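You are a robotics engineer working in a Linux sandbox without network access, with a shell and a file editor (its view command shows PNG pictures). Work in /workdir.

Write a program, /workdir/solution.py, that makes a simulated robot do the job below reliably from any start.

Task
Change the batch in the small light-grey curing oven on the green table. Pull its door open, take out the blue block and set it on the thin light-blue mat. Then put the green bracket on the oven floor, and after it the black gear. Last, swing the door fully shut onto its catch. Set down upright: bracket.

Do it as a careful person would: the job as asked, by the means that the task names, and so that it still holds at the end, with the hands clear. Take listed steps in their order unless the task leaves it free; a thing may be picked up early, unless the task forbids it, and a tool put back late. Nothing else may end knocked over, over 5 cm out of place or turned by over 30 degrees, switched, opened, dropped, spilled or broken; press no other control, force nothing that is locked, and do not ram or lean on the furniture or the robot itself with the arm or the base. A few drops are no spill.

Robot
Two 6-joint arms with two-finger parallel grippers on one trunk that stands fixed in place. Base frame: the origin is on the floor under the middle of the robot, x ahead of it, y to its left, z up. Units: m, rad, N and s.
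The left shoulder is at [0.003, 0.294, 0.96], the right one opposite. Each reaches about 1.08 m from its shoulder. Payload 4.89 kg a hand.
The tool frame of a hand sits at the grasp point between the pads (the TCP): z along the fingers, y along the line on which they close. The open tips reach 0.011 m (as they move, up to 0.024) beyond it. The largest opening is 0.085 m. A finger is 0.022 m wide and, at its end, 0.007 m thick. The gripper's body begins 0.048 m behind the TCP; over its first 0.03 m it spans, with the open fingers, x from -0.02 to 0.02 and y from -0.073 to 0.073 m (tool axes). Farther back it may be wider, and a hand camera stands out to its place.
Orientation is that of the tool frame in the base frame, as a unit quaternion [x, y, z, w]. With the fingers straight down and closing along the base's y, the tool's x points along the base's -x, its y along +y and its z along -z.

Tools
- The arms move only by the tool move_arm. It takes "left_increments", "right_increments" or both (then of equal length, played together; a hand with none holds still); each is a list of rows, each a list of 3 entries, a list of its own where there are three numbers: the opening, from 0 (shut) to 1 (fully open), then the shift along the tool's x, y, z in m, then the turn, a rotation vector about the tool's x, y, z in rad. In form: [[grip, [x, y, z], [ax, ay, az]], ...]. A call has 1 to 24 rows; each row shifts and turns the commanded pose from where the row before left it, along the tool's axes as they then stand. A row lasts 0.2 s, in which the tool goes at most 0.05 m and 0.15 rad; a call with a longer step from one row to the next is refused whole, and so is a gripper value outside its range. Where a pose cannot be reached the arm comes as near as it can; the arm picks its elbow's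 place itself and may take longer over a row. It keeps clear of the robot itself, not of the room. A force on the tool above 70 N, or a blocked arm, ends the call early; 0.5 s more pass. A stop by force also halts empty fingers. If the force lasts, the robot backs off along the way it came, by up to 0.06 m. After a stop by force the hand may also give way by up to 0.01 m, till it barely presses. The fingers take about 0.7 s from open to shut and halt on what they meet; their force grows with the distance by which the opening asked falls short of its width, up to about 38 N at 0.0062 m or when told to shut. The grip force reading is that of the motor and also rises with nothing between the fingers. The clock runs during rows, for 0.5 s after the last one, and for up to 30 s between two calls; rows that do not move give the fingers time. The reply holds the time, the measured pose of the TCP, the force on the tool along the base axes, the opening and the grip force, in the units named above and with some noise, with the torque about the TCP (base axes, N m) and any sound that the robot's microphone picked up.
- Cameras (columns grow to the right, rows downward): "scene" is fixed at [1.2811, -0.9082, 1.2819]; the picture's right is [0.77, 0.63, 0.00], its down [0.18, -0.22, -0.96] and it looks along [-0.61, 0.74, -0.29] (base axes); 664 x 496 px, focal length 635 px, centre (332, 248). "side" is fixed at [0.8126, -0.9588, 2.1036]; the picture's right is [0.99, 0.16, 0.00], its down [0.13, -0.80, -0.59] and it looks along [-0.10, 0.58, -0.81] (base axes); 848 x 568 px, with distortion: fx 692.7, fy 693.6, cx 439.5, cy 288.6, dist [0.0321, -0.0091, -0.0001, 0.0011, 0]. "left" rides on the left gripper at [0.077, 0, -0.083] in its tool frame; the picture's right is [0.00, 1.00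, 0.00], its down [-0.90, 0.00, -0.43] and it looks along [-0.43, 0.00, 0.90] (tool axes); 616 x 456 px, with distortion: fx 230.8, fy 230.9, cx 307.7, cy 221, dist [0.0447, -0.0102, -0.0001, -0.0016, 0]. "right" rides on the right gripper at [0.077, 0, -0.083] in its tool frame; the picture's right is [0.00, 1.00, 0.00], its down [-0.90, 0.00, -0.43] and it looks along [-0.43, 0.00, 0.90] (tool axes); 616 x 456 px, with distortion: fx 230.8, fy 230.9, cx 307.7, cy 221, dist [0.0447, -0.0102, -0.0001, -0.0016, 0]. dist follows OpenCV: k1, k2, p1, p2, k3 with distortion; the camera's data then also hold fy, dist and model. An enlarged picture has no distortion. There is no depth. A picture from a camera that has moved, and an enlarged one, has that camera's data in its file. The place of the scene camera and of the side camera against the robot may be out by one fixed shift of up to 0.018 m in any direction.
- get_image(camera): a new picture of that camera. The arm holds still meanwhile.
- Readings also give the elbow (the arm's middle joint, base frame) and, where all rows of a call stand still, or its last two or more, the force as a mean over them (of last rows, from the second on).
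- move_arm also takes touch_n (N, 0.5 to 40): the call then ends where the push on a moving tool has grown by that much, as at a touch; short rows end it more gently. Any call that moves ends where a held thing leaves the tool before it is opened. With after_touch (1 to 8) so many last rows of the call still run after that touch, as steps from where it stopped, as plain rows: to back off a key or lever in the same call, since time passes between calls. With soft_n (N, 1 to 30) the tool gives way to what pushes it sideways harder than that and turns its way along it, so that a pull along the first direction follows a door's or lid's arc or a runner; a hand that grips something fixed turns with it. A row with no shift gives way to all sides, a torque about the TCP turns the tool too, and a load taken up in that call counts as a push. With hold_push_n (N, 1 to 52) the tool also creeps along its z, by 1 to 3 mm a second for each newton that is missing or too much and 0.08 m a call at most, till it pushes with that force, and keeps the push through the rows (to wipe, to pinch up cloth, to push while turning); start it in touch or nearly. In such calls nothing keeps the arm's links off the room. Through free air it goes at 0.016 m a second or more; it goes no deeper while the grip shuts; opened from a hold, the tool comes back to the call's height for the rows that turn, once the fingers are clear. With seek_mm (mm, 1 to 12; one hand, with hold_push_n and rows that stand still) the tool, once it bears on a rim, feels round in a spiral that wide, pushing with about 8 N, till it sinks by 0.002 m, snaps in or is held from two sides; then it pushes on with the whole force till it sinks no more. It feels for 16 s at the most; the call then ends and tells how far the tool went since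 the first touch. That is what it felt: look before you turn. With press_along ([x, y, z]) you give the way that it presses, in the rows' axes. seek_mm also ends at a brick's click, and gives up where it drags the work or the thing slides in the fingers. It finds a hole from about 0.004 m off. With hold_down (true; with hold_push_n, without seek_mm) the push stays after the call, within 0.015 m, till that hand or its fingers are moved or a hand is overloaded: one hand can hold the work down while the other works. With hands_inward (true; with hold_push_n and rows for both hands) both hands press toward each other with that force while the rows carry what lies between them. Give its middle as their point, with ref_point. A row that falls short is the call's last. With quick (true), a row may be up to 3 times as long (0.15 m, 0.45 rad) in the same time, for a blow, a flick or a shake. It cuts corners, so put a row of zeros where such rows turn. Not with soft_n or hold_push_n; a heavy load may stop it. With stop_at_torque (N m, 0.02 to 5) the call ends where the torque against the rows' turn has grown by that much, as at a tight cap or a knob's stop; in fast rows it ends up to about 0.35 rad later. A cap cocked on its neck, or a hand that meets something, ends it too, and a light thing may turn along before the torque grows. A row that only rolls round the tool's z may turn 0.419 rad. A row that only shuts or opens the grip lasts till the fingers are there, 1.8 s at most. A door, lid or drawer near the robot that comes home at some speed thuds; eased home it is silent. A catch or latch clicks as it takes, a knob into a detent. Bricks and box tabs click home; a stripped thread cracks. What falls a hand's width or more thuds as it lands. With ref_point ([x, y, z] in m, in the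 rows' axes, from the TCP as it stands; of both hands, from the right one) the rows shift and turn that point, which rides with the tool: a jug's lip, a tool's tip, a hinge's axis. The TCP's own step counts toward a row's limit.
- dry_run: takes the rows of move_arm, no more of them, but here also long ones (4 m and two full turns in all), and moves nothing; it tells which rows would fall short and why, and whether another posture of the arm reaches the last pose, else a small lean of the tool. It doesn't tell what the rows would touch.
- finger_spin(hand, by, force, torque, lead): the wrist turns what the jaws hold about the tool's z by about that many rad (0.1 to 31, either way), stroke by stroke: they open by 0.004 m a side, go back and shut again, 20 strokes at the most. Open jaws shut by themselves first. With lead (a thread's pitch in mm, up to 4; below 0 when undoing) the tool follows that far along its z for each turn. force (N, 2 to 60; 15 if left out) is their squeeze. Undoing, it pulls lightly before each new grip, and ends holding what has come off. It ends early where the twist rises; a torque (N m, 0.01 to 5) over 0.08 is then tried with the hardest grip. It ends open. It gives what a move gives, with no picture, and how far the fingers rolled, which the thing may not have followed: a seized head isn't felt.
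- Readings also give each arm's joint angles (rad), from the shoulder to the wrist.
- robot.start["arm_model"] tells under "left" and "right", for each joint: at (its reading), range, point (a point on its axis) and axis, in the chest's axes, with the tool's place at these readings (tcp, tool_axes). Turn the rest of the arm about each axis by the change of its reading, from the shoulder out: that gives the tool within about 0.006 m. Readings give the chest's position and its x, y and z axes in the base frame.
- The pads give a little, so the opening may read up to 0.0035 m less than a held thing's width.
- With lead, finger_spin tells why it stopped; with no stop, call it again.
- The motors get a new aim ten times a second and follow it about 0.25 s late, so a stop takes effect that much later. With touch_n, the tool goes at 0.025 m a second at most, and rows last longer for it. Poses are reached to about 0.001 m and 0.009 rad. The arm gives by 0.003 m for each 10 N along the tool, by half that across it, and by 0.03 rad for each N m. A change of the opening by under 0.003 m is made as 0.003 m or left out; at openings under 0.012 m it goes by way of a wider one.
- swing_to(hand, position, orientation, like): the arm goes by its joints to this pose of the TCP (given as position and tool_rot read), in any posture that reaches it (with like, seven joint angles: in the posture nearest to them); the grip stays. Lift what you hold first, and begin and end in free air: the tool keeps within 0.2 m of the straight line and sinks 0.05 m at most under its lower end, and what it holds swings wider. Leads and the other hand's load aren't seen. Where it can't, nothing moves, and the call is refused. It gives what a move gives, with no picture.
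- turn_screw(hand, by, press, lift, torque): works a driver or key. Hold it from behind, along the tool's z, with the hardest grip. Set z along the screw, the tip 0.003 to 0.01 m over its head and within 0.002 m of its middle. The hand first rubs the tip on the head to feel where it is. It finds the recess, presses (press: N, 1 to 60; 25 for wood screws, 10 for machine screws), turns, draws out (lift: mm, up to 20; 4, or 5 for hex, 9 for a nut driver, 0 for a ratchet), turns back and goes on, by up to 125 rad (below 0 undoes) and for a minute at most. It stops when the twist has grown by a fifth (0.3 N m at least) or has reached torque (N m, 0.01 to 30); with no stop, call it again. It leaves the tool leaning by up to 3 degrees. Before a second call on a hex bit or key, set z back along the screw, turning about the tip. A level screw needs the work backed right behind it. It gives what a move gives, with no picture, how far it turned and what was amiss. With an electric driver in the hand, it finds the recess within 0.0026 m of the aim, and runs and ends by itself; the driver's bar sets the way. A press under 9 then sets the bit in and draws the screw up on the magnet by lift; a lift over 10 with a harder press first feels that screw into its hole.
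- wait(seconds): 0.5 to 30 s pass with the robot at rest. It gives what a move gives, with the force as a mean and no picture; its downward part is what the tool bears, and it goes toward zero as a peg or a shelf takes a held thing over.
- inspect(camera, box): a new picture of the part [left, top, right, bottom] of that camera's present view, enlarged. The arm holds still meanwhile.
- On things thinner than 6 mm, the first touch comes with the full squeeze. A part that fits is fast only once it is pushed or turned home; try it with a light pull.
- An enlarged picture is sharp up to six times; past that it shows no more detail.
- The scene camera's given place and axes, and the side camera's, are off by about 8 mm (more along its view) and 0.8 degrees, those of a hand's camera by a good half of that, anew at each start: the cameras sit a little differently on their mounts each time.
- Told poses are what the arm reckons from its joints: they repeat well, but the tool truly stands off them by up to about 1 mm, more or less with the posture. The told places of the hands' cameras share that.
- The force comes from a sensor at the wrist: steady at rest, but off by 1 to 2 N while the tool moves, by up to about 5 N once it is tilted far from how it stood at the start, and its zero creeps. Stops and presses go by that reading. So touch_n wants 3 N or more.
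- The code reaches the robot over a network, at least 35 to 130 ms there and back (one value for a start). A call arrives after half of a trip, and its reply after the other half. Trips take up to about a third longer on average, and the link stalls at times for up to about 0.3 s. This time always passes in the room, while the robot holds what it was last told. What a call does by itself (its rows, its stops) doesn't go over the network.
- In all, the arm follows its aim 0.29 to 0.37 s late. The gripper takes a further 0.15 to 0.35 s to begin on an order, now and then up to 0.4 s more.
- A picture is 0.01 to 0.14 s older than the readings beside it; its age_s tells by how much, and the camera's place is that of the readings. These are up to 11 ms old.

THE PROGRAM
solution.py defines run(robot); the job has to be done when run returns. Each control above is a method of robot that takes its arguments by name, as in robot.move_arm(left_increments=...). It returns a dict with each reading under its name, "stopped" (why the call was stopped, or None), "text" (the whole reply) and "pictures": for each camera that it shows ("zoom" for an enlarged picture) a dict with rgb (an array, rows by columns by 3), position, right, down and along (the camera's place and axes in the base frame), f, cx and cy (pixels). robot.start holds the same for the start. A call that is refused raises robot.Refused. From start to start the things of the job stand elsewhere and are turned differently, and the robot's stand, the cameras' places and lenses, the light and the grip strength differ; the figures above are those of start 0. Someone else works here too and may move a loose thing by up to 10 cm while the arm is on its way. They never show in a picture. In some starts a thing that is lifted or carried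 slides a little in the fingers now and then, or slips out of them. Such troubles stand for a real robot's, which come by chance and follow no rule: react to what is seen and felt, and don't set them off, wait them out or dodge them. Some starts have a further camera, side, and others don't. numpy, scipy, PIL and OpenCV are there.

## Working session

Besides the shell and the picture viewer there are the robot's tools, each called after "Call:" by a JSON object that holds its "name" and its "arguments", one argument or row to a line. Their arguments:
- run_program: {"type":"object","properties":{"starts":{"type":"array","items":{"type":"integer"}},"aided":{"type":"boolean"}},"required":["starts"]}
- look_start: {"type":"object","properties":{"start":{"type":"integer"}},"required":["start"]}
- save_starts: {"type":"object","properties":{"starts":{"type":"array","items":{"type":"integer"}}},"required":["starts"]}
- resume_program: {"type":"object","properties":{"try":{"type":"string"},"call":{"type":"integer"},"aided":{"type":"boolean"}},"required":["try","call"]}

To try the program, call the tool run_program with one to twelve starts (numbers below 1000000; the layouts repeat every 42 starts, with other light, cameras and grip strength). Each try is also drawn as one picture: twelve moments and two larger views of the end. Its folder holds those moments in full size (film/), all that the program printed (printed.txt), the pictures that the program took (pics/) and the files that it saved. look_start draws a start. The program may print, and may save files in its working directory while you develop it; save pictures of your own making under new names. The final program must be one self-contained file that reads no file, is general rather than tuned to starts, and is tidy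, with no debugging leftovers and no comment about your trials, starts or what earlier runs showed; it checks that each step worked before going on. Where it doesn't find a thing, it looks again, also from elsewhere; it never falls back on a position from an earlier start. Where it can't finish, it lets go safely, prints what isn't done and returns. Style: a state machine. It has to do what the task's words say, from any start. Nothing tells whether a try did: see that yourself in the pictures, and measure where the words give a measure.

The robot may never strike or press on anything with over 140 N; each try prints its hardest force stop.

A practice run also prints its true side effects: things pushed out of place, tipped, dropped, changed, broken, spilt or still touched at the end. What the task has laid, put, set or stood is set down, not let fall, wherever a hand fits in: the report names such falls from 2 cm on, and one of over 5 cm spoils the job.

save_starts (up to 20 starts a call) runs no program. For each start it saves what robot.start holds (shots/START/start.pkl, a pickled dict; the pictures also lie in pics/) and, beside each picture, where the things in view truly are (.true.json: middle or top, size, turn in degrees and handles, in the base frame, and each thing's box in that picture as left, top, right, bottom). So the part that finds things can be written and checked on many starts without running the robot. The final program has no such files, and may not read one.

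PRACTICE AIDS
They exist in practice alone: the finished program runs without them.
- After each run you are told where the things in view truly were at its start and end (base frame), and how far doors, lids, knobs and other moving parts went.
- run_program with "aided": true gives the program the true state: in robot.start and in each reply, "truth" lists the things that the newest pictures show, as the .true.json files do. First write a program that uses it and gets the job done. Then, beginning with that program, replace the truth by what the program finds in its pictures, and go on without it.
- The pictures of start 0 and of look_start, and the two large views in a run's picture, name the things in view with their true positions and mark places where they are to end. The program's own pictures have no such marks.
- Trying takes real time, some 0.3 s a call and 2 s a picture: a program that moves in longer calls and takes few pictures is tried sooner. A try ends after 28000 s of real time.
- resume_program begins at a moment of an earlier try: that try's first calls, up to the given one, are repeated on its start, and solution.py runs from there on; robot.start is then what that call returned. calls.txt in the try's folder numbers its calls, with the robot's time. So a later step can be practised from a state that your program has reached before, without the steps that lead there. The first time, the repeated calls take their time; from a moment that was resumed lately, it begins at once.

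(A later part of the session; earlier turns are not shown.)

```bash
cd /workdir; cat src/e_oven.py src/f_things.py
```

```text
# ---------------------------------------------------------------------------
# Finding the oven, and with it how each camera sits on its mount
# ---------------------------------------------------------------------------

def ramp(value, low, high):
    return np.clip((value - low) / (high - low), 0, 1)


def sample(image, view, points, outside=0.0):
    """The values that an image of this view shows at points of the base frame."""
    pixels = view.project(points).astype(np.float32).reshape(-1, points.shape[-2], 2)
    values = cv2.remap(image, pixels, None, cv2.INTER_LINEAR, borderMode=cv2.BORDER_CONSTANT, borderValue=outside)
    return values.reshape(points.shape[:-1] + image.shape[2:])


def oven_patches():
    """Spots on and round the shut oven: place, outward direction, kind of colour and weight."""
    front, right, left = (0, -1, 0), (1, 0, 0), (-1, 0, 0)
    spots = []

    def add(xs, ys, zs, normal, kind, weight=1.0):
        spots.extend((np.array([x, y, z]), np.array(normal), kind, weight) for x in xs for y in ys for z in zs)

    add((0.32, 0.38), (0.02,), (0.97, 1.08, 1.155), front, "dark", 2.0)
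    add((0.03, 0.15, 0.27), (0.0,), (0.97, 1.08, 1.155), front, "light")
    add((0.03, 0.15, 0.32, 0.38), (0.02,), (0.92, 1.186), front, "light")
    add((0.4,), (0.05, 0.2, 0.35), (0.97, 1.08, 1.155), right, "dark")
    add((0.4,), (0.05, 0.2, 0.35), (0.92, 1.186), right, "light")
    add((0.0,), (0.05, 0.2, 0.35), (0.97, 1.186), left, "light")
    add((0.02, 0.2, 0.37), (0.045, 0.2, 0.35), (1.198,), UP, "light")
    add((0.44, 0.55, 0.7, 0.85), (-0.28, -0.15, -0.02), (TABLE_Z,), UP, "green", 0.7)
    add((0.44,), (0.1, 0.3), (TABLE_Z,), right, "green", 0.7)
    return spots


def oven_guesses(views, count=4):
    """The likeliest poses of the oven, from its black panel, light shell and the green table beside it."""
    cell, pad = 0.012, 80
    xs, ys = np.arange(0.15, 1.1, cell), np.arange(-0.8, 1.0, cell)
    wide = np.stack(np.meshgrid(xs[0] + cell * np.arange(-pad, len(xs) + pad),
                                ys[0] + cell * np.arange(-pad, len(ys) + pad), indexing="ij"), -1)
    patches = oven_patches()
    seen = []
    for view in views:
        rgb = cv2.GaussianBlur(view.rgb, (0, 0), 1.5).astype(np.float32) + 4
        red, green, blue = np.log(rgb).transpose(2, 0, 1)
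        value, tint = rgb.max(-1), 1 - rgb.min(-1) / rgb.max(-1)
        greenish = ramp(green - (red + blue) / 2, 0.01, 0.05) * ramp(red - green, 0.12, 0.04) * ramp(blue - green, 0.0, -0.04)
        kinds = {"dark": ramp(value, 70, 45), "green": greenish * ramp(value, 40, 60),
                 "light": ramp(value, 70, 110) * ramp(tint, 0.3, 0.2) * (1 - greenish)}
        clear = view.unblocked()
        maps = {(kind, z): sample(((kinds[kind] - 0.5) * clear).astype(np.float32), view, np.insert(wide, 2, z, -1))
                for kind, z in {(kind, place[2]) for place, _, kind, _ in patches}}
        seen.append((view.T[:3, 3], maps))
    yaws = np.radians(np.arange(-170, -9, 5))
    score = np.zeros((len(yaws), len(xs), len(ys)), np.float32)
    for k, yaw in enumerate(yaws):
        for place, normal, kind, weight in patches:
            offset, normal = rot_z(yaw) @ place, rot_z(yaw) @ normal
            i, j = pad + np.round(offset[:2] / cell).astype(int)
            for eye, maps in seen:
                facing = (eye - offset) @ normal - xs[:, None] * normal[0] - ys * normal[1] > 0.04
                score[k] += weight * facing * maps[kind, place[2]][i:i + len(xs), j:j + len(ys)]
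    peaks = np.argwhere(score == ndimage.maximum_filter(score, 9))
    peaks = peaks[np.argsort(-score[tuple(peaks.T)])[:count]]
    return [flat_pose(xs[i], ys[j], 0, yaws[k]) for k, i, j in peaks]


def oven_edges(eye, shut):
    """The oven's clear edges as seen from `eye`: both ends, and the side that is the lighter."""
    left, jamb, right, front, back = -0.004, 0.2977, 0.3968, 0.022, 0.381
    foot, head, top = 0.9404, 1.1726, 1.1975
    edges = [((jamb + 0.008, front, foot), (right, front, foot), -UP),
             ((jamb + 0.008, 0.021, head), (right, 0.021, head), UP),
             ((0.312, 0.02, 1.1186), (0.3824, 0.02, 1.1186), UP), ((0.312, 0.02, 1.141), (0.3824, 0.02, 1.141), -UP),
             ((0.312, 0.02, 1.1186), (0.312, 0.02, 1.141), (1, 0, 0)), ((0.3824, 0.02, 1.1186), (0.3824, 0.02, 1.141), (-1, 0, 0))]
    if eye[0] > right + 0.02:
        edges += [((right, front, foot), (right, back, foot), -UP), ((right, front, head), (right, back, head), UP)]
    elif eye[0] < right - 0.01:
        edges += [((right, front, foot), (right, front, head), (1, 0, 0))]
    if eye[2] > top + 0.03:
        edges += [((left, 0.021, top), (right, 0.021, top), UP)]
        edges += [((left, front, top), (left, back, top), (1, 0, 0))] * int(eye[0] > left)
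        edges += [((right, front, top), (right, back, top), (-1, 0, 0))] * int(eye[0] < right)
    if shut:
        depth = 0.0046 if eye[0] < 0.2956 else 0.0179
        edges += [((0.2956, depth, 0.945), (0.2956, depth, 1.168), (-1, 0, 0))]
        edges += [((0.02, 0.0179, 1.1681), (0.2956, 0.0179, 1.1681), (0, -1, 0))] * int(eye[2] > 1.19)
    else:
        edges += [((jamb, front, foot), (jamb, front + 0.1, foot), (-1, 0, 0))]
    return np.array(edges, float)


def edge_profiles(view, T, edges, blockers, reach):
    """Points along edges that stand in frame T, their normals in the picture, and the contrast across them."""
    parts = np.linspace(0.1, 0.9, 10)[:, None, None]
    points = (edges[:, 0] + parts * (edges[:, 1] - edges[:, 0])).reshape(-1, 3)
    along, lighter = (np.tile(v, (len(parts), 1)) for v in (edges[:, 1] - edges[:, 0], edges[:, 2]))
    at, ahead, beside = (view.project(apply(T, points + 1e-3 * v)) for v in (0, along, lighter))
    tangent = (ahead - at) / (np.linalg.norm(ahead - at, axis=1, keepdims=True) + 1e-12)
    normal = tangent[:, ::-1] * (1, -1)
    normal *= np.sign((normal * (beside - at)).sum(1, keepdims=True))
    offsets = np.arange(-reach, reach + 0.01, 0.5)
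    grid = at[:, None, None] + offsets[:, None, None] * normal[:, None, None] + np.array([[-2], [0], [2]]) * tangent[:, None, None]
    profile = ndimage.map_coordinates(view.grey(), [grid[..., 1], grid[..., 0]], order=1, mode="nearest").mean(-1)
    slope = 2 * ndimage.gaussian_filter1d(profile, 1.5, axis=1, order=1)
    eye = apply(np.linalg.inv(T), view.T[:3, 3])
    shown = view.inside(at, 4) & ~hidden(eye, points, blockers) & (sample(view.unblocked(), view, apply(T, points)) > 0.5)
    return points[shown], at[shown], normal[shown], offsets, slope[shown]


def match_oven(view, oven, shut, slack):
    """Where the picture shows the oven's edges, if the oven stands within `slack` of its pose."""
    eye = apply(np.linalg.inv(oven), view.T[:3, 3])
    scale = view.f[0] / np.linalg.norm(eye - (0.3, 0.05, 1.05))
    wide, narrow = max(2, round(slack * scale)), max(2.0, 0.3 * slack * scale)
    body = [(OVEN_LO + 0.005, OVEN_HI - 0.005), (DOOR_LO + 0.004, DOOR_HI - 0.004)] if shut else [
        (np.add(lo, 0.004), np.subtract(hi, 0.004)) for lo, hi in oven_walls()]
    points, at, normal, offsets, slope = edge_profiles(view, oven, oven_edges(eye, shut), body, math.ceil(1.5 * wide + narrow))
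    if len(points) < 15:
        return None
    rows = np.arange(len(points))
    shifts = np.stack(np.meshgrid(*[np.arange(-wide, wide + 1)] * 2), -1).reshape(-1, 2)
    across = shifts @ normal.T
    soft = ndimage.gaussian_filter1d(np.clip(slope, 0, 20), narrow, axis=1)
    gain = soft[rows, np.round(2 * (across - offsets[0])).astype(int)].sum(1)
    centre = across[np.argmax(gain * (1 - 0.1 * (shifts ** 2).sum(1) / wide ** 2))]
    near = np.exp(-0.5 * ((offsets - centre[:, None]) / narrow) ** 2) * (np.abs(offsets - centre[:, None]) < 1.6 * narrow)
    k = np.clip((slope * near).argmax(1), 1, len(offsets) - 2)
    a, b, c = slope[rows, k - 1], slope[rows, k], slope[rows, k + 1]
    found = offsets[k] + 0.5 * np.clip(0.5 * (a - c) / np.minimum(a - 2 * b + c, -1e-6), -1, 1)
    return view, points, at + found[:, None] * normal, normal, ramp(b, 4, 20)


def fit_oven(views, oven, mounts, slacks, shut=True):
    """Refines the oven's pose and the cameras' mounts together. Also tells how many edge points fit."""
    cameras = sorted({view.camera for view in views})
    hand, fixed = [0.004, 0.004, 0.007] + [0.006] * 3, [0.008, 0.008, 0.014] + [0.009] * 3
    sigma = np.concatenate([[0.1] * 3] + [hand if name in ("left", "right") else fixed for name in cameras])
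    prior = np.append([*oven[:2, 3], yaw_of(oven)], np.zeros(6 * len(cameras)))
    x = np.concatenate([prior[:3]] + [mounts.get(name, np.zeros(6)) for name in cameras])

    def unpack(x):
        return flat_pose(x[0], x[1], 0, x[2]), dict(zip(cameras, x[3:].reshape(-1, 6)))

    def misses(x, matches):
        oven, mounts = unpack(x)
        return np.concatenate([((view.project(apply(oven, points), nudged(view.told, mounts[view.camera])) - target) * normal).sum(1)
                               for view, points, target, normal, _ in matches])

    for slack in slacks:
        oven, mounts = unpack(x)
        for view in views:
            view.T = nudged(view.told, mounts[view.camera])
        matches = [m for m in (match_oven(view, oven, shut, slack) for view in views) if m]
        if not matches:
            return oven, mounts, 0.0
        weight = np.concatenate([m[4] for m in matches])
        width = max(0.6, 150 * slack)

        def residuals(x):
            miss = misses(x, matches)
            return np.append(np.sign(miss) * np.sqrt(np.log1p((miss / width) ** 2)) * weight, (x - prior) / sigma)

        x = optimize.least_squares(residuals, x, x_scale=sigma, max_nfev=10).x
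    oven, mounts = unpack(x)
    for view in views:
        view.T = nudged(view.told, mounts[view.camera])
    return oven, mounts, float((weight * (np.abs(misses(x, matches)) < 0.7)).sum())


def best_oven(views, guesses):
    """The best fit from these guesses and from poses round the best of them."""
    fits = [fit_oven(views, guess, {}, (0.07, 0.04, 0.02, 0.02, 0.008, 0.003)) for guess in guesses]
    oven = max(fits, key=lambda fit: fit[2])[0]
    for x, y in ((0, 0), (0.05, 0), (-0.05, 0), (0, 0.05), (0, -0.05)):
        fits.append(fit_oven(views, oven @ flat_pose(x, y, 0, 0), {}, (0.025, 0.015, 0.008, 0.004, 0.003)))
    oven, mounts, _ = max(fits, key=lambda fit: fit[2])
    return fit_oven(views, oven, mounts, (0.003, 0.002))


# ---------------------------------------------------------------------------
# The loose things. Each has its origin under its middle and x along its length.
# ---------------------------------------------------------------------------

Grasp = collections.namedtuple("Grasp", "hold opening width cost skew", defaults=[0.0])


def tip_pose(point, heading, pitch, roll=0.0, opening=0.0):
    """The tool pose at which the lowest edge of the fingertips lies at `point`."""
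    level = tool_axes(heading, pitch)
    return pose(level @ rot_z(roll), point + level @ (0.011, 0, -tip_reach(opening)))


def grasps(edges, headings, openings, width):
    """Grasps from each heading, with the fingertips' lowest edge at each place (point, set-back, cost)."""
    return [Grasp(tip_pose(point - rot_z(rad(heading)) @ (back, 0, 0), rad(heading), rad(pitch), roll, width),
                  opening, width, cost + 0.3 * (max(openings) - opening))
            for point, back, cost in edges for heading in headings for opening in openings
            for pitch in (24, 28, 33, 39, 45, 52, 60, 70, 80) for roll in (0, np.pi)]


class Thing:
    """A thing made of boxes or, if round, of upright cylinders."""

    def __init__(self, name, boxes, yaws, grasp_list, is_round=False):
        self.name, self.boxes, self.grasps, self.is_round = name, np.array(boxes), grasp_list, is_round
        self.yaws = np.radians(yaws)
        self.T = None
        ring = np.array([(math.cos(a), math.sin(a)) for a in np.arange(16) * np.pi / 8])
        self.parts = [np.array([(*(hi[0] * xy), z) for xy in ring for z in (lo[2], hi[2])] if is_round
                               else list(itertools.product(*zip(lo, hi)))) for lo, hi in self.boxes]
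        self.corners = np.vstack(self.parts)
        self.skin = self.corners if is_round else np.unique(np.vstack(
            [np.linspace(a, b, 5) for part in self.parts for a in part for b in part if (a != b).sum() == 1]), axis=0)

    def obstacle(self, T=None, touchable=False):
        return Boxes(self.T if T is None else T, self.boxes, touchable, self.is_round, 0.016)


def make_things():
    square = grasps([((0, 0, 0.004), back, 0.06 * back) for back in (-0.004, 0.01, 0.024)], (0, 180), (0.078,), 0.05)
    askew = [grasp._replace(skew=rad(skew), cost=grasp.cost + 0.0025) for grasp in square for skew in (-8, 8)]
    block = Thing("block", [((-0.045, -0.025, 0), (0.045, 0.025, 0.025))], range(0, 180, 45), square + askew)
    faces = [((-0.047, 0, 0.019), -0.005, 0.0), ((-0.047, 0, 0.034), 0.002, 0.002)]
    bracket = Thing("bracket", [((-0.05, -0.025, 0), (0.05, 0.025, 0.006)), ((-0.05, -0.025, 0), (-0.044, 0.025, 0.06))],
                    range(0, 360, 45), grasps(faces, (90, 270), (0.036, 0.026), 0.006))
    gear = Thing("gear", [((-0.03, -0.03, 0), (0.03, 0.03, 0.02)), ((-0.0125, -0.0125, 0), (0.0125, 0.0125, 0.04))], [0],
                 grasps([((0, 0, 0.024), -0.001, 0.0)], range(0, 360, 15), (0.052, 0.042), 0.025), is_round=True)
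    return block, bracket, gear


class Room:
    """What the robot knows of its surroundings."""

    def __init__(self, oven):
        self.oven, self.door = oven, 0.0
        self.block, self.bracket, self.gear = self.things = make_things()
        cells = Clutter.cells()
        self.clutter = Clutter(oven, np.where(cells[..., 1] > 0, 0.25, 0.1) * (cells[..., 0] > 0.3))
        self.mat = self.tone = self.mat_tone = None

    def local(self, T):
        return np.linalg.inv(self.oven) @ T

    def in_oven(self, T):
        x, y, z = self.local(T)[:3, 3]
        return bool(CAVITY_LO[0] < x < CAVITY_HI[0] and 0 < y < CAVITY_HI[1] and FLOOR_Z - 0.005 < z < CAVITY_HI[2])

    def mat_margin(self, points):
        """How far inside the mat's outline points lie."""
        return (MAT_HALF - np.abs(apply(np.linalg.inv(self.mat), points)[..., :2])).min(-1)

    def level(self, point):
        return MAT_Z if self.mat is not None and self.mat_margin(point) > -0.02 else TABLE_Z

    def under(self, T):
        """The resting pose straight below a pose."""
        over_floor = self.in_oven(flat_pose(*T[:2, 3], FLOOR_Z, 0.0))
        return flat_pose(*T[:2, 3], FLOOR_Z if over_floor else self.level(T[:3, 3]), yaw_of(T))

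    def door_gap(self, thing, T):
        """How far a thing at this pose stays from the swinging door; a low one passes under it."""
        x, y, z = apply(self.local(T), thing.skin).T
        swept = (z > DOOR_LO[2]) & (y < DOOR_HI[1]) & (x > -0.1)
        return float(np.hypot(x, y)[swept].min(initial=9.0) - DOOR_HI[0])

    def table_top(self):
        """What the shoulders' housings have to keep off."""
        if self.mat is None:
            return [Boxes(self.oven, [((-0.14, -0.40, 0), (2.4, 0.6, 1))])]
        return [Boxes(self.oven, [((-0.05, TABLE_EDGE, 0), (2.4, 0.6, 1))]), Boxes(self.mat, [((*-MAT_HALF, -1), (*MAT_HALF, 1))])]

    def fixtures(self):
        return [Boxes(self.oven, oven_walls()[1:] + [DIAL, BACK_WALL]), Boxes(self.oven, [oven_walls()[0], BENCH], True),
                Boxes(np.eye(4), ROBOT_BODY), self.clutter]

    def obstacles(self, without=None):
        return (self.fixtures() + [Boxes(door_pose(self.oven, self.door), door_boxes())]
                + [thing.obstacle() for thing in self.things if thing.T is not None and thing is not without])
```

```bash
cd /workdir; cat src/g_sight.py
```

```text
# ---------------------------------------------------------------------------
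# Seeing the loose things, the mat and the clutter
# ---------------------------------------------------------------------------

def in_sight(room, view, points):
    """Which points of the oven's frame the view can show."""
    return (sample(view.unblocked(), view, apply(room.oven, points)) > 0.5) & ~shielded(room.local(view.T)[:3, 3], points, view.door)


def tones(view):
    """Brightness, and the logarithms of red and of blue over green, with the grain smoothed out."""
    rgb = cv2.GaussianBlur(view.rgb.astype(np.float32), (0, 0), 1.0 if view.f[0] < 300 else 2.0) + 1.0
    return np.dstack([rgb.max(-1), np.log(rgb[..., 0] / rgb[..., 1]), np.log(rgb[..., 2] / rgb[..., 1])])


def usual_tone(room, views, points):
    """The usual brightness and tint at points of the oven's frame, in the views of one camera."""
    return np.median(np.vstack([sample(tones(view), view, apply(room.oven, points))[in_sight(room, view, points)]
                                for view in views]), 0)


def table_tone(room, views):
    return usual_tone(room, views, np.array(list(itertools.product(np.arange(0.42, 0.8, 0.01), np.arange(-0.3, -0.1, 0.01), [TABLE_Z]))))


def mat_tone(room, views):
    points = np.array(list(itertools.product(*np.linspace(-0.9 * MAT_HALF, 0.9 * MAT_HALF, 21).T, [0.0])))
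    return usual_tone(room, views, apply(room.local(room.mat), points))


def likeness(room, view, name):
    """How much each pixel looks like the named thing, from 0 to 1."""
    tone = tones(view)
    light, red, blue = tone[..., 0] / room.tone[0], tone[..., 1] - room.tone[1], tone[..., 2] - room.tone[2]
    if name == "block":
        pale = ramp(tone[..., 2] - room.mat_tone[2], 0.04, 0.08) * ramp(tone[..., 2] + 0.4 * tone[..., 1], -0.01, 0.02)
        return np.maximum(ramp(blue - 0.5 * red, 0.36, 0.56), pale * ramp(tone[..., 0] / room.mat_tone[0], 0.6, 0.75))
    if name == "bracket":
        return ramp(-red, 0.2, 0.4) * ramp(-blue, 0.0, 0.2)
    if name == "gear":
        return ramp(light, 0.55, 0.35) * ramp(np.hypot(red, blue - 0.1), 0.55, 0.35)
    mat = ramp(blue - red, 0.05, 0.11) * ramp(np.hypot(red + 0.08, blue - 0.16), 0.24, 0.18) * ramp(light, 0.45, 0.6) * (red < 0.02)
    if name == "mat":
        return np.maximum(mat, cv2.blur(view.rgb.min(-1), (3, 3)) > 245)
    table = ramp(np.abs(red), 0.09, 0.05) * ramp(np.abs(blue), 0.14, 0.09) * ramp(light, 0.25, 0.4)
    return np.maximum(mat, table * (1 - 0.6 * ramp(tone[..., 0], 235, 250)))


def from_above(room, view, image, z):
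    """The image laid out on the table's cells at height z; NaN where the view can't show them."""
    points = np.insert(Clutter.cells(), 2, z, -1)
    return np.where(in_sight(room, view, points), sample(image.astype(np.float32), view, apply(room.oven, points)), np.nan)


def mat_votes(room, views, z):
    votes = np.array([from_above(room, view, likeness(room, view, "mat"), z) - 0.5 for view in views])
    return (np.nansum(votes, 0) / np.maximum(np.isfinite(votes).sum(0), 1)).astype(np.float32)


def find_mat(room, views):
    """The mat's pose; the one known so far, if any, unless the views clearly show another."""
    votes = mat_votes(room, views, MAT_Z)
    square = np.stack(np.meshgrid(*[np.arange(-25, 26) * Clutter.CELL] * 2, indexing="ij"), -1)
    best = (0.2, room.mat)
    if room.mat is not None:
        shape = ramp(room.mat_margin(apply(room.oven, np.insert(Clutter.cells(), 2, MAT_Z, -1))), -0.005, 0.005)
        best = (max(0.2, (votes * shape).sum() * Clutter.CELL ** 2 / (4 * MAT_HALF.prod()) + 0.03), room.mat)
    for yaw in np.radians(np.arange(0, 180, 2)):
        shape = ramp((MAT_HALF - np.abs(square @ rot_z(yaw)[:2, :2])).min(-1), -0.005, 0.005)
        score = cv2.filter2D(votes, -1, (shape / shape.sum()).astype(np.float32), borderType=cv2.BORDER_CONSTANT)
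        i, j = np.unravel_index(score.argmax(), score.shape)
        best = max(best, (score[i, j], room.oven @ flat_pose(Clutter.X[i], Clutter.Y[j], MAT_Z, yaw)), key=lambda fit: fit[0])
    return best[1]


def clutter_heights(room, views):
    """How high other things stand on the table: each cell is filled up to where the views see past it onto bare ground."""
    cells = np.insert(Clutter.cells(), 2, MAT_Z, -1)
    grounds = [cv2.erode(likeness(room, view, "ground"), np.ones((3, 3))) for view in views]
    filled, heights = np.ones(cells.shape[:2], bool), np.zeros(cells.shape[:2])
    for z in TABLE_Z + np.arange(0.004, 0.25, Clutter.CELL):
        filled &= np.nansum([from_above(room, view, ground, z) for view, ground in zip(views, grounds)], 0) < 0.7
        heights += filled * Clutter.CELL
    x, y, _ = np.moveaxis(cells, -1, 0)
    heights = np.where(y < 0.05, np.minimum(heights, 0.11), heights) * ((y > -0.305) & (x > np.where(y > -0.005, 0.415, 0.0)))
    inside = room.mat_margin(apply(room.oven, cells))
    heights = np.where(inside > -0.015, 0.017 * (inside > 0.015) * (mat_votes(room, views, MAT_Z + 0.004) < 0.1), heights)
    apart = np.min([thing.obstacle().distance(apply(room.oven, cells)) for thing in (room.bracket, room.gear)], 0)
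    heights[apart < 0.014] = 0
    heights[(apart < 0.06) & ~ndimage.binary_opening(heights > 0, np.ones((4, 4)))] = 0
    return heights


class Patch:
    """The part of a view round a thing: 1 where it shows the thing's colour, -1 where not, 0 where it's blocked."""

    def __init__(self, view, evidence, centre):
        self.view = view
        pixels = view.project(centre + np.array(list(itertools.product((-0.09, 0.09), (-0.09, 0.09), (0.0, 0.06)))))
        self.corner, far = np.clip([pixels.min(0), pixels.max(0)], -20, view.size + 20)
        self.scale = 200 / max((far - self.corner).max(), 1)
        size = np.maximum((far - self.corner) * self.scale, 1).astype(int).tolist()
        self.values = cv2.warpAffine(evidence, self.scale * np.column_stack([np.eye(2), -self.corner]), size)
        depth = max((centre - view.T[:3, 3]) @ view.T[:3, 2], 0.1)
        self.pixel = depth / (view.f[0] * self.scale)
        self.weight = self.pixel ** 2 / depth

    def outline(self, thing, T):
        mask = np.zeros(self.values.shape, np.uint8)
        pixels = ((self.view.project(apply(T, thing.corners)) - self.corner) * self.scale * 8).round().astype(np.int32)
        for part in np.split(pixels, len(thing.parts)):
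            cv2.fillConvexPoly(mask, cv2.convexHull(part), 1, shift=3)
        return mask

    def score(self, thing, T):
        return self.weight * cv2.sumElems(cv2.copyTo(self.values, self.outline(thing, T)))[0]

    def match(self, thing, T):
        """The share of the thing's outline that its colour fills, less that of a rim round it; None if too little shows."""
        inner = self.outline(thing, T)
        distance = cv2.distanceTransform(1 - inner, cv2.DIST_L2, 3) * self.pixel
        shown = self.values != 0
        if (inner * shown).sum() * self.pixel ** 2 < 0.0009:
            return None
        rim = (distance > 0.004) & (distance < 0.016) & shown
        return float((self.values[(inner > 0) & shown] > 0).mean() - (self.values[rim] > 0).sum() / max(rim.sum(), 1))


def climb(score, x, steps):
    """The nearest top of a score, by trying steps along each axis and halving them."""
    x, top = np.array(x, float), score(x)
    for size in (1, 0.5, 0.25, 0.125):
        moves = np.vstack([np.diag(steps), -np.diag(steps)]) * size
        moves = moves[moves.any(1)]
        for _ in range(12):
            before = top
            for move in moves:
                value = score(x + move)
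                if value > top:
                    x, top = x + move, value
            if top == before:
                break
    return top, x


def evidence_of(room, view, thing, in_oven):
    shown = view.unblocked()
    if thing is not room.gear:
        shown *= tones(view)[..., 0] > 2.5
    elif not in_oven:
        edge = np.array(list(itertools.product(*np.linspace(OVEN_LO + (0, 0, 0.035), OVEN_HI, 8).T)))
        pixels = view.project(apply(room.oven, edge))
        pixels = pixels[view.inside(pixels, -400)]
        if len(pixels):
            cv2.fillConvexPoly(shown, cv2.convexHull(pixels.round().astype(np.int32)), 0.0)
    return ((2 * likeness(room, view, thing.name) - 0.999) * shown).astype(np.float32)


def find_thing(room, views, thing, in_oven, near=None):
    """The pose of an upright thing in the oven or on the table and how well it matches the views, or None."""
    z = FLOOR_Z if in_oven else TABLE_Z
    evidence = [evidence_of(room, view, thing, in_oven) for view in views]
    votes = np.array([from_above(room, view, image, z + rise) for view, image in zip(views, evidence) for rise in (0.005, 0.02)])
    votes = np.nansum(votes + 1, 0) / (np.isfinite(votes).sum(0) + 1)
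    votes = ndimage.gaussian_filter(votes, 1.5) - 0.8 * ndimage.gaussian_filter(votes, 4)
    x, y = np.moveaxis(Clutter.cells(), -1, 0)
    region = (x > 0.03) & (x < 0.29) & (y > 0.02) & (y < 0.35) if in_oven else (y > -0.39) & (y < np.where(x > 0.41, 0.2, 0.01))
    if near is not None:
        region &= np.linalg.norm(Clutter.cells() - room.local(near)[:2, 3], axis=-1) < 0.14
    votes *= region
    peaks = np.argwhere((votes == ndimage.maximum_filter(votes, 5)) & (votes > max(0.05, 0.4 * votes.max())))
    found = []
    for i, j in peaks[np.argsort(-votes[tuple(peaks.T)])[:4]]:
        centre = apply(room.oven, (x[i, j], y[i, j], z))
        patches = [Patch(view, image, centre) for view, image in zip(views, evidence)
                   if in_sight(room, view, np.array([[x[i, j], y[i, j], z + 0.02]]))[0]]

        def score(p):
            return sum(patch.score(thing, flat_pose(p[0], p[1], z, p[2])) for patch in patches)

        steps = (0.006, 0.006, 0.0 if thing.is_round else 0.16)
        _, p = max((climb(score, (*centre[:2], yaw), steps) for yaw in thing.yaws), key=lambda fit: fit[0])
        T = flat_pose(p[0], p[1], z if in_oven else room.level(np.append(p[:2], z)), p[2])
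        matches = sorted(m for m in (patch.match(thing, T) for patch in patches) if m is not None)
        if matches:
            found.append((T, float(np.mean(matches[len(matches) // 2 - (len(matches) == 2):]))))
    return max(found, key=lambda fit: fit[1], default=None)


def door_angle(room, views):
    """The angle at which the door's edges best fit those in the views."""
    (x0, x1), faces, ends = (0.03, 0.2956), (0.0046, 0.0179), (0.9306, 1.1681)
    edges = [((x0, y, z), (x1, y, z)) for y in faces for z in ends] + [((x1, y, ends[0]), (x1, y, ends[1])) for y in faces]
    edges += [(HANDLE + (x, 0, -0.055), HANDLE + (x, 0, 0.055)) for x in (-HANDLE_RADIUS, HANDLE_RADIUS)]
    marks = np.concatenate([np.linspace(a, b, 14) for a, b in edges])
    along = np.repeat([np.subtract(b, a) for a, b in edges], 14, 0)
    angles = np.radians(np.arange(0, 108, 0.5))
    turns = np.array([rot_z(angle) for angle in angles])
    points, score = marks @ turns, np.zeros(len(angles))
    for view in views:
        grey = cv2.GaussianBlur(view.grey(), (0, 0), 1.3)
        slopes = sample(np.dstack(np.gradient(grey)), view, apply(room.oven, points))
        tangent = view.project(apply(room.oven, points + 1e-3 * along @ turns)) - view.project(apply(room.oven, points))
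        tangent /= np.linalg.norm(tangent, axis=-1, keepdims=True) + 1e-12
        across = np.abs(slopes[..., 0] * tangent[..., 0] - slopes[..., 1] * tangent[..., 1])
        lengthwise = np.abs(slopes[..., 0] * tangent[..., 1] + slopes[..., 1] * tangent[..., 0])
        shown = sample(view.unblocked(), view, apply(room.oven, points)) > 0.5
        eye = room.local(view.T)[:3, 3]
        shown &= ~hidden(eye, points, np.array(oven_walls()))
        shown &= ~np.array([hidden(turn @ eye, marks, [(DOOR_LO + 0.004, DOOR_HI - 0.004)]) for turn in turns])
        score += ((ramp(across - 2 * lengthwise, 0.5, 5) - 0.25) * shown).sum(1)
    return float(angles[np.argmax(score)])


def seen_offset(room, view, thing):
    """How far across the line of sight the view shows the thing from its place, and how well it matches there."""
    patch = Patch(view, evidence_of(room, view, thing, room.in_oven(thing.T)), thing.T[:3, 3])
    _, shift = climb(lambda p: patch.score(thing, shifted(thing.T, view.T[:3, :2] @ p)), (0.0, 0.0), (0.004, 0.004))
    return float(np.linalg.norm(shift)), patch.match(thing, thing.T)
```

```bash
cd /workdir; cat src/h_plans.py
```

```text
# ---------------------------------------------------------------------------
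# Choosing how to move
# ---------------------------------------------------------------------------

Way = collections.namedtuple("Way", "score corners")
Move = collections.namedtuple("Move", "score grasp way_in carry way_out")
Swing = collections.namedtuple("Swing", "score holds angles")
Shove = collections.namedtuple("Shove", "score way_in stroke way_out end presses")
HANDLE_OPENING, MOST_TWIST, FAIR_SCORE = 0.05, rad(60), 0.009
LIFT, SAG, TURNS, OPEN_ENOUGH = 0.017, 0.009, 24, rad(88)


def score_of(plan):
    return plan.score if plan else -1.0


def first_good(plans):
    """The first plan that keeps well clear, else the best of them, else None."""
    best = None
    for plan in plans:
        best = max(best, plan, key=score_of)
        if score_of(best) > GOOD_GAP - 0.004:
            break
    return best


class Planner:
    """Tries ways of doing each step on the model of the room and picks one that keeps well clear."""

    def __init__(self, room, hand, other):
        self.room, self.hand, self.other, self.arm = room, hand, other, hand.arm
        self.least = LEAST_GAP

    def space(self, opening, without=None, extra=()):
        return Space(self.arm, self.room.obstacles(without) + [Balls(*self.other.balls(0.03)), *extra], opening)

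    def route(self, goal, margin=0.03):
        """A way through joint space from the present aim to a posture."""
        start = self.arm.inverse(self.hand.aim)[0][0]
        start += 2 * np.pi * np.round((self.hand.joints() - start) / (2 * np.pi))
        space = self.space(self.hand.opening)
        for gap in (margin, 0.5 * margin):
            way = space.route(start, goal, gap)
            if way is not None:
                return way
        raise Trouble("there is no free way for the arm")

    def parking(self):
        """A posture of this arm, near the present one, that leaves the oven and the table to the other arm."""
        ends = apply(self.room.oven, [(-0.2, -0.25, 1.2), (0.0, 0.0, 1.2), (0.4, 0.0, 1.2), (0.8, -0.2, 1.2)])
        lanes = np.vstack([np.linspace(self.other.arm.base + 0.3 * UP, end, 8) for end in ends])
        busy = [Balls(lanes, np.zeros(len(lanes)))]
        q = np.array([(turn, lean, bend, lean + bend, np.pi / 2, 0.0)
                      for turn in np.arange(-0.9, 0.7, 0.15) for lean, bend in ((-0.3, 1.4), (-0.55, 1.55))])
        apart = Space(self.arm, busy, MAX_OPENING)
        links = self.arm.balls(q, apart.tool)[1:]
        room_left = np.min([gap_to(busy, middles, radii, 1) for middles, radii in links], 0)
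        score = np.minimum(room_left, 0.3) - 0.03 * np.abs(q - self.hand.joints())[:, :3].sum(1)
        return q[np.argmax(score - (self.space(MAX_OPENING).gaps(q) < 0.04))]

    def viewpoint(self, eye, target, gap):
        """A posture with the hand's camera near `eye` and turned to `target` (both in the oven's frame), or None."""
        tilt = Rotation.from_rotvec((0, rad(8), 0)).as_matrix()
        for spread in (0.05, 0.11):
            poses, costs = [], []
            for shift in spread * np.array(list(itertools.product((0, -1, 1, -2, 2), (0, -1, 1, 2), (0, 0.8)))):
                at = eye + shift
                if shielded(at, target + 0.01 * UP, self.room.door):
                    continue
                x, y, z = target - at
                for spin in np.radians(np.arange(0, 360, 30)):
                    R = tool_axes(math.atan2(y, x), math.atan2(-z, math.hypot(x, y)), spin) @ tilt
                    poses.append(self.room.oven @ pose(R, at - R @ HAND_CAMERA))
                    costs.append(6 * np.linalg.norm(shift) - 0.5 * abs(R[0, 1]))
            q, _ = self.arm.inverse(np.array(poses))
            gaps = self.space(self.hand.opening).rate(np.array(poses))
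            if (gaps >= gap).any():
                costs = np.array(costs) + 0.12 * np.abs(q - self.hand.joints()).sum(1) - 10 * np.minimum(gaps, gap + 0.02)
                return q[np.argmin(np.where(gaps >= gap, costs, np.inf))]
        return None

    def swing(self, start, ends, hooked):
        """How to hold the handle while the door goes from one angle to the first of `ends` that suits.

        A hooked hand starts aslant, with one finger behind the handle.
        """
        room, best = self.room, None
        standing = room.fixtures() + [thing.obstacle() for thing in room.things if thing.T is not None] + [Balls(*self.other.balls(0.03))]
        styles = np.radians(list(itertools.product(range(-50, 51, 10), range(-60, 61, 10), (55, 45, 35, 22), (180, 0))))
        costs = 0.008 * np.abs(np.abs(styles[:, 0]) - hooked * rad(50)) + 0.002 * np.abs(styles[:, 1] - styles[:, 0])
        costs += 0.004 * (styles[:, 2] > rad(50))

        def hold(style, angle):
            heading = np.pi / 2 + style[0] + (style[1] - style[0]) * angle / rad(100)
            return backed(door_pose(room.oven, angle) @ pose(tool_axes(heading, *style[2:]), HANDLE), 0.008)

        for end in ends:
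            scores, last = np.full(len(styles), GOOD_GAP + 0.01), None
            for angle, back in [(start, 0.07), *((a, 0.0) for a in np.linspace(start, end, 8)), (end, 0.07)]:
                poses = np.array([backed(hold(style, angle), back) for style in styles])
                door = Boxes(door_pose(room.oven, angle), door_boxes(False), True)
                q, _ = self.arm.inverse(poses)
                scores = np.minimum(scores, Space(self.arm, standing + [door], HANDLE_OPENING).rate(poses))
                if last is not None:
                    scores[np.abs(q - last).max(1) > 1.2] = -1
                last = q
            k = int(np.argmax(scores - costs))
            if best is None or scores[k] > best.score + 0.004:
                slow = np.radians(np.arange(0.5, 5, 0.5))
                angles = np.concatenate([[min(start, end)], min(start, end) + slow[slow < abs(end - start)],
                                         np.arange(min(start, end) + rad(5), max(start, end) - rad(1), rad(4)), [max(start, end)]])
                angles = angles if end > start else angles[::-1]
                best = Swing(scores[k], np.array([hold(styles[k], angle) for angle in angles]), angles)
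            if best.score >= GOOD_GAP:
                break
        if best.score < self.least:
            raise Trouble("the arm can't follow the door's handle")
        return best

    def mouths(self, poses):
        """For each pose in the oven, the poses in front of it that straight ways out, more or less aslant, lead to."""
        depths = self.room.local(poses)[:, 1, 3] + 0.055
        ways = np.array([(drift, -1, 0) for drift in (0, 0.15, -0.15, 0.3, -0.3, 0.45, -0.45)]) @ self.room.oven[:3, :3].T
        return shifted(np.repeat(poses[:, None], len(ways), 1), depths[:, None, None] * ways)

    def way_off(self, T, space, first=0):
        """The clearest way from a tool pose at a thing out into free air, rated from its `first` pose on."""
        ways = [[T, backed(T, 0.1)], [T, backed(T, 0.03), shifted(backed(T, 0.03), 0.07 * UP)], [T, shifted(T, 0.09 * UP)]]
        if self.room.in_oven(T):
            behind = -T[:3, 2] * (1, 1, 0) / math.hypot(*T[:2, 2])
            clear = np.array([shifted(T, rise * (UP + behind)) for rise in (0.012, 0.03)])
            ends = shifted(self.mouths(clear), -0.015 * self.room.oven[:3, 1])
            ways = [[T, backed(T, 0.2)]] + [[T, clear[j], ends[j, k]] for k in range(ends.shape[1]) for j in (0, 1)]
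        best = Way(-2.0, None)
        for way in ways:
            best = max(best, Way(space.rate_way(through(way)[first:]), way), key=score_of)
            if best.score > GOOD_GAP + 0.005:
                break
        return best

    def retreat(self, thing):
        """The corners of a way from wherever the hand has stopped out into free air, sparing the thing if it can."""
        T, opening = self.hand.aim, self.hand.opening
        if self.space(opening).rate(T[None])[0] > GOOD_GAP and not self.room.in_oven(T):
            return []
        beside = [thing.obstacle(None, True)] if thing and thing.T is not None else []
        ways = (self.way_off(T, self.space(opening, thing, extra), 1) for extra in (beside, []))
        return max(ways, key=lambda way: min(way.score, 0.002)).corners[1:]

    def exits(self, thing, holding, hold, T, lift):
        """The two clearest ways for a held thing from just above a resting pose into the open."""
        lifted = shifted(T, lift * UP)
        if self.room.in_oven(T):
            ways = [[lifted, mouth] for mouth in self.mouths(lifted[None])[0]]
        elif self.load_gaps(thing, lifted[None])[0] > GOOD_GAP - 0.004:
            ways = [[lifted]]
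        else:
            aside = np.array([shifted(lifted, rot_z(angle) @ (0.03, 0, 0)) for angle in np.arange(12) * np.pi / 6])
            ways = [[lifted], [lifted, aside[np.argmax(self.load_gaps(thing, aside))]]]
        ways = [Way(min(self.carry_gap(thing, holding, hold, way), GOOD_GAP + 0.005), way) for way in ways]
        return [way for way in sorted(ways, key=score_of, reverse=True)[:2] if way.score >= self.least]

    def crossings(self, thing, holding, hold, first, last):
        """Corners for a held thing between two poses in the open: straight and low ones first, then detours."""
        for rise in (0, 0.04, 0.08, 0.13):
            level = min(first[2, 3], last[2, 3]) + rise
            yield [shifted(T, (level - T[2, 3]) * UP) for T in (first, last) if abs(level - T[2, 3]) > 1e-4]
        straight = between(first, last)
        steps = np.random.default_rng(0).uniform((-0.14, -0.14, 0, -1), (0.14, 0.14, 0.09, 1), (100, 4))
        vias = np.array([shifted(straight[len(straight) // 2] @ pose(rot_z(step[3])), step[:3]) for step in steps])
        gaps = np.minimum(holding.rate(vias @ hold), self.load_gaps(thing, vias))
        for k in np.argsort(0.05 * np.linalg.norm(steps * (1, 1, 2, 0.1), axis=1) - np.minimum(gaps, 0.035))[:5]:
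            yield [shifted(first, max(vias[k, 2, 3] - first[2, 3], 0.001) * UP), vias[k]]

    def carry_gap(self, thing, holding, hold, corners):
        """The least gap of the arm and of the thing that it holds along a way for that thing."""
        gap = holding.rate_way(through(corners, 0.03, 0.2) @ hold)
        return gap if gap < self.least else min(gap, self.load_gap_along(thing, through(corners, 0.02, 0.2)))

    def load_gaps(self, thing, poses):
        """How clear the thing is at each of the poses, even if it has sagged in the fingers."""
        points = thing.skin @ poses[:, :3, :3].transpose(0, 2, 1) + poses[:, None, :3, 3]
        obstacles = self.room.obstacles(thing)
        return np.minimum(gap_to(obstacles, points, 0.0, len(thing.skin)),
                          gap_to([obstacle for obstacle in obstacles if not obstacle.touchable], points - SAG * UP, 0.0, 1))

    def load_gap_along(self, thing, poses):
        """The least gap of the thing on its way; at first it only has to get no nearer to its neighbours."""
        gaps = self.load_gaps(thing, poses)
        leaving = (np.linalg.norm(poses[:, :2, 3] - poses[0, :2, 3], axis=1) < 0.025) & (gaps > gaps[0] - 0.001)
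        return np.where(leaving, np.maximum(gaps, 0.013), gaps).min()

    def move(self, thing, start, goals, goal_costs, enough=GOOD_GAP - 0.004):
        """The best way to take the thing at `start` and set it down at one of the goals, or None."""
        goal_scores = np.minimum(self.load_gaps(thing, shifted(goals, 0.01 * UP)), GOOD_GAP) - goal_costs
        goals, goal_costs, goal_scores = (a[goal_scores > self.least] for a in (goals, goal_costs, goal_scores))
        if not len(goals):
            return None
        picks = np.array([start @ pose(rot_z(grasp.skew)) @ grasp.hold for grasp in thing.grasps])
        scores = np.zeros(len(picks))
        for opening in {grasp.opening for grasp in thing.grasps}:
            these = [grasp.opening == opening for grasp in thing.grasps]
            scores[these] = self.space(opening, thing, [thing.obstacle(start, True)]).rate(picks[these])
        costs = np.array([grasp.cost for grasp in thing.grasps])
        best, bar = None, 0.0
        for k in np.argsort(costs - np.minimum(scores, GOOD_GAP + 0.1 * (scores - GOOD_GAP))):
            if scores[k] < self.least or min(scores[k], GOOD_GAP) - costs[k] <= bar:
                continue
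            move = self.move_by(thing, thing.grasps[k], start, goals, goal_scores, goal_costs, bar)
            if move:
                best, bar = move, move.score
                if bar >= enough:
                    break
        return best

    def move_by(self, thing, grasp, start, goals, goal_scores, goal_costs, bar):
        """The best move with this grasp, if it scores above `bar`."""
        bar += grasp.cost
        hold, holding = grasp.hold, self.space(grasp.width, thing)
        around = self.space(grasp.opening, thing, [thing.obstacle(start, True)])
        start = start @ pose(rot_z(grasp.skew))
        pick, places = start @ hold, goals @ hold
        q, usable = self.arm.inverse(places)
        turn = np.abs(q - self.arm.inverse(pick)[0])[:, [0, 4, 5]]
        usable &= (turn[:, 2] < 3.0) & (goal_scores > bar)
        if self.room.in_oven(goals[0]):
            usable &= places[:, :3, 2] @ self.room.oven[:3, 1] > 0.5 * np.hypot(places[:, 0, 2], places[:, 1, 2])
        usable = np.flatnonzero(usable)
        way_in = self.way_off(pick, around)
        firsts = self.exits(thing, holding, hold, start, SAG if self.room.in_oven(start) else LIFT)
        if not len(usable) or not firsts or way_in.score < max(bar, self.least):
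            return None
        free = self.space(grasp.opening, thing)
        gaps = free.gaps(q[usable])
        if self.room.in_oven(goals[0]):
            hopeful = np.argsort(goal_costs[usable] - np.minimum(gaps, GOOD_GAP + 0.01))[:60]
            usable, mouths = usable[hopeful], self.mouths(shifted(places[usable[hopeful]], LIFT * UP))
            gaps = np.minimum(gaps[hopeful], free.rate(mouths.reshape(-1, 4, 4)).reshape(len(usable), -1).max(1))
        scores = np.minimum(np.minimum(gaps, GOOD_GAP) - goal_costs[usable], goal_scores[usable])
        order = np.argsort(0.0004 * turn[usable].sum(1) - scores - 0.03 * np.minimum(gaps, 0.04))
        best = None
        for j in [j for j in order if gaps[j] >= self.least][:8]:
            goal, cost = goals[usable[j]], goal_costs[usable[j]]
            if min(scores[j], way_in.score - cost, firsts[0].score - cost) <= bar:
                continue
            way_out = self.way_off(goal @ hold, self.space(grasp.opening, thing, [thing.obstacle(goal, True)]))
            for first, last in itertools.product(firsts, self.exits(thing, holding, hold, goal, LIFT)):
                limit = min(way_in.score, way_out.score, first.score, last.score, scores[j] + cost)
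                for middle in self.crossings(thing, holding, hold, first.corners[-1], last.corners[-1]):
                    if limit < self.least or limit - cost <= bar:
                        break
                    corners = first.corners + middle + last.corners[::-1]
                    gap = min(limit, self.carry_gap(thing, holding, hold, corners))
                    if gap >= self.least and gap - cost > bar:
                        best = Move(gap - cost - grasp.cost, grasp, way_in.corners[::-1], [start, *corners, goal], way_out.corners)
                        bar = gap - cost + 0.001
        return best

    def spots(self, xs, ys, z):
        """Resting poses on a grid of the oven's frame, turned every way."""
        return self.room.oven @ np.array([flat_pose(x, y, z, yaw) for x in xs for y in ys for yaw in np.arange(TURNS) * 2 * np.pi / TURNS])

    def mat_goals(self):
        """Where the block lies wholly on the mat, the nearer its middle the better."""
        room = self.room
        x, y, _ = room.local(room.mat)[:3, 3]
        goals = self.spots(x + np.arange(-4, 5) * 0.025, y + np.arange(-2, 5) * 0.025, MAT_Z)
        places = goals[:, :3, 3]
        fits = (room.mat_margin(places) > 0.074) & (np.abs(room.local(goals)[:, 1, 3] + 0.16) < 0.085)
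        return goals[fits], 0.03 * np.linalg.norm(places[fits] - room.mat[:3, 3], axis=1)

    def oven_goals(self, thing):
        """Where a thing stands well inside the oven; the bracket leaves a front corner to the gear."""
        room = self.room
        goals = self.spots(np.arange(0.082, 0.24, 0.025), np.arange(0.075, 0.21, 0.02), FLOOR_Z)
        local = room.local(goals)
        outline = (thing.skin @ local[:, :3, :3].transpose(0, 2, 1) + local[:, None, :3, 3])[..., :2]
        inside = np.minimum(outline - (0.04, 0.044), (0.275, 0.28) - outline).min((1, 2))
        costs = np.maximum(0.01 - inside, 0) * 0.15 + np.maximum(local[:, 1, 3] - 0.12, 0) * 0.04
        if thing is room.bracket:
            lanes = np.array([(0.115, 0.0), (0.157, 0.0), (0.2, 0.0)])
            beside = outline[:, :, None] - lanes
            beside[..., 1] = np.maximum(beside[..., 1] - 0.075, 0) * 1.4
            costs += np.maximum(0.08 - np.linalg.norm(beside, axis=-1).min(1).max(1), 0) * 0.6
        return goals[inside >= 0], costs[inside >= 0]

    def table_goals(self, thing):
        """Free places on the table or the mat; while the door is still to be opened, out of its way."""
        room = self.room
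        goals = self.spots(np.arange(0.1, 0.66, 0.04), np.arange(-0.25, -0.1, 0.04), TABLE_Z)
        margin = room.mat_margin(goals[:, :3, 3])
        goals[margin > 0, 2, 3] = MAT_Z
        swept = np.repeat([room.door < OPEN_ENOUGH and room.door_gap(thing, T) < 0.035 for T in goals[::TURNS]], TURNS)
        goals = goals[(np.abs(margin) > 0.055) & ~swept]
        crowded = np.maximum(0.05 - self.load_gaps(thing, shifted(goals, 0.03 * UP)), 0)
        return goals, 0.1 * crowded + 0.01 * np.abs(room.local(goals)[:, 0, 3] - 0.35) + 0.002 * (goals[:, 2, 3] > TABLE_Z)

    def shove(self, stations, touch, poise):
        """The best way for the shut fingertips to take the block along the stations, or None.

        The fingertips act at `touch` and come and go by `poise`, both in the block's frame.
        """
        block, heading = self.room.block, yaw_of(self.room.oven)
        styles = np.radians(list(itertools.product(range(50, 141, 5), (21, 24, 28, 33, 39, 46), (0, 180))))
        holds = np.array([tip_pose(rot_z(heading + turn) @ (-0.008 * math.sin(pitch), 0, 0), heading + turn, pitch, roll)
                          for turn, pitch, roll in styles])
        gaps = np.full(len(styles), GOOD_GAP + 0.01)
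        checked = stations[np.linspace(0, len(stations) - 1, 4).round().astype(int)]
        spaces = [self.space(0.0, block, [block.obstacle(T, True)]) for T in checked]
        for T, space in zip(checked, spaces):
            alive = gaps >= self.least
            gaps[alive] = np.minimum(gaps[alive], space.rate(shifted(holds[alive], apply(T, poise))))
        best = None
        for j in np.argsort(0.002 * np.abs(styles[:, 1] - rad(33)) - gaps)[:5]:
            if gaps[j] < self.least or best and best.score >= min(gaps[j], GOOD_GAP):
                continue
            way_in, way_out = (self.way_off(shifted(holds[j], apply(checked[k], poise)), spaces[k]) for k in (0, -1))
            score = min(gaps[j], way_in.score, way_out.score, GOOD_GAP)
            if score >= self.least and (best is None or score > best.score):
                stroke = [shifted(holds[j], apply(T, touch)) for T in stations]
                best = Shove(score, way_in.corners[::-1], stroke, way_out.corners, stations[-1], touch[2] > 0.02)
        return best

    def drag(self, start, goal):
        """Draws the block along the oven's floor with the fingertips pressed on its top."""
        stations = through([start, goal], 0.008)
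        if len(stations) < 4 or self.load_gaps(self.room.block, shifted(stations[-1:], 0.01 * UP))[0] < 0.012:
            return None
        near = np.sign((self.arm.base - start[:3, 3]) @ start[:3, :3])
        return first_good(self.shove(stations, (x * near[0], y * near[1], 0.025), (x * near[0], y * near[1], 0.033))
                          for x, y in ((0.012, 0), (0.028, 0.008), (0.028, -0.008), (0, 0.01), (-0.02, 0.006), (0.035, 0.015)))

    def twist(self, start, turn):
        """Turns the block by pushing a long side near one end; it pivots about a point beyond the other end."""

        def by(end):
            pivot, side = pose(None, (-0.08 * end, 0, 0)), -end * np.sign(turn)
            stations = np.array([start @ pivot @ pose(rot_z(angle)) @ np.linalg.inv(pivot)
                                 for angle in np.linspace(0, turn, 2 + int(abs(turn) / 0.05))])
            walls = self.load_gaps(self.room.block, shifted(stations, 0.01 * UP))
            if walls.min() < min(0.012, walls[0]) or self.room.local(stations)[:, 1, 3].min() < 0.055:
                return None
            return self.shove(stations, (0.033 * end, 0.034 * side, 0.005), (0.033 * end, 0.048 * side, 0.005))

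        return first_good(by(end) for end in (1, -1))

    def handiness(self, thing, poses):
        """For each pose of the thing, the gap left by the best grasp that suits the oven; best if it points into it."""
        plain = [grasp for grasp in thing.grasps if grasp.cost < 0.002 and grasp.hold[2, 2] > -0.8]
        picks = poses[:, None] @ np.array([grasp.hold for grasp in plain])
        inward = picks[..., :3, 2] @ self.room.oven[:3, 1]
        tried = inward > (0.4 if self.room.in_oven(poses[0]) else -0.4)
        gaps = np.full(inward.shape, -1.0)
        gaps[tried] = self.space(plain[0].opening, thing).rate(picks[tried])
        return (np.minimum(gaps, GOOD_GAP + 0.01) - 0.012 * np.maximum(0.4 - inward, 0)).max(1)

    def staging(self, thing, taker):
        """A move to a place on the table from which the taker's arm can well put the thing into the oven, or None."""
        goals, costs = self.table_goals(thing)
        handy = np.repeat(taker.handiness(thing, goals[::TURNS]), TURNS) if thing.is_round else taker.handiness(thing, goals)
        other = (np.linalg.norm(goals[:, :2, 3] - thing.T[:2, 3], axis=1) > 0.03) & (handy > 0)
        costs = costs + 0.4 * np.maximum(GOOD_GAP + 0.005 - handy, 0)
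        return self.move(thing, thing.T, goals[other], costs[other] - costs[other].min(initial=1.0), GOOD_GAP - 0.007)

    def arrangement(self):
        """The next shove toward a pose from which the block can be taken out, or None."""
        room, start = self.room, self.room.block.T
        yaw = yaw_of(room.local(start))

        def places(yaw):
            return room.oven @ np.array([flat_pose(x, y, FLOOR_Z, yaw) for x in np.arange(0.1, 0.23, 0.03) for y in (0.07, 0.1, 0.135)])

        there = places(yaw)
        far = np.linalg.norm(there[:, :3, 3] - start[:3, 3], axis=1)
        handy = self.handiness(room.block, there)
        drag = first_good(self.drag(start, there[k]) for k in np.argsort(0.01 * far - handy)[:4]
                          if handy[k] > 0.016 and score_of(self.move(room.block, there[k], *self.mat_goals())) > FAIR_SCORE + 0.002)
        if drag:
            return drag
        yaws = np.radians(np.arange(45, 146, 10))
        turns = wrap(2 * (yaws - yaw)) / 2
        choice = ndimage.uniform_filter1d([np.sort(self.handiness(room.block, places(aim)))[-3:].mean() for aim in yaws], 3)
        turn = np.clip(turns[np.argmax(choice - 0.004 * np.abs(turns) - (np.abs(turns) < rad(8)))], -MOST_TWIST, MOST_TWIST)
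        for part in (1.0, 0.6, 0.35):
            twist = self.twist(start, part * turn)
            if score_of(twist) > 0.012:
                return twist
            scores = np.array([score_of(self.twist(T, part * turn)) for T in there])
            drag = first_good(self.drag(start, there[k]) for k in np.argsort(0.01 * far - scores)[:6]
                              if scores[k] > max(score_of(twist) + 0.003, 0))
            if drag or twist:
                return drag or twist
        return first_good(self.drag(start, there[k]) for k in np.argsort(-handy)[:6] if far[k] > 0.06)

    def next_step(self, thing, may_prepare):
        """The move that takes the thing where it belongs or, where that is tight, a step that makes it easier."""
        room, step = self.room, None
        goals = self.mat_goals() if thing is room.block else self.oven_goals(thing)
        for self.least in (LEAST_GAP, 0.001):
            if room.door > OPEN_ENOUGH:
                step = self.move(thing, thing.T, *goals)
            if score_of(step) < FAIR_SCORE and may_prepare and thing is not room.block:
                aside = self.staging(thing, self)
                if not step or aside and min(aside.score, score_of(self.move(thing, aside.carry[-1], *goals))) > step.score + 0.002:
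                    step = aside
            elif score_of(step) < FAIR_SCORE and may_prepare and room.in_oven(thing.T):
                step = self.arrangement() or step
            if step:
                break
        self.least = LEAST_GAP
        return step
```

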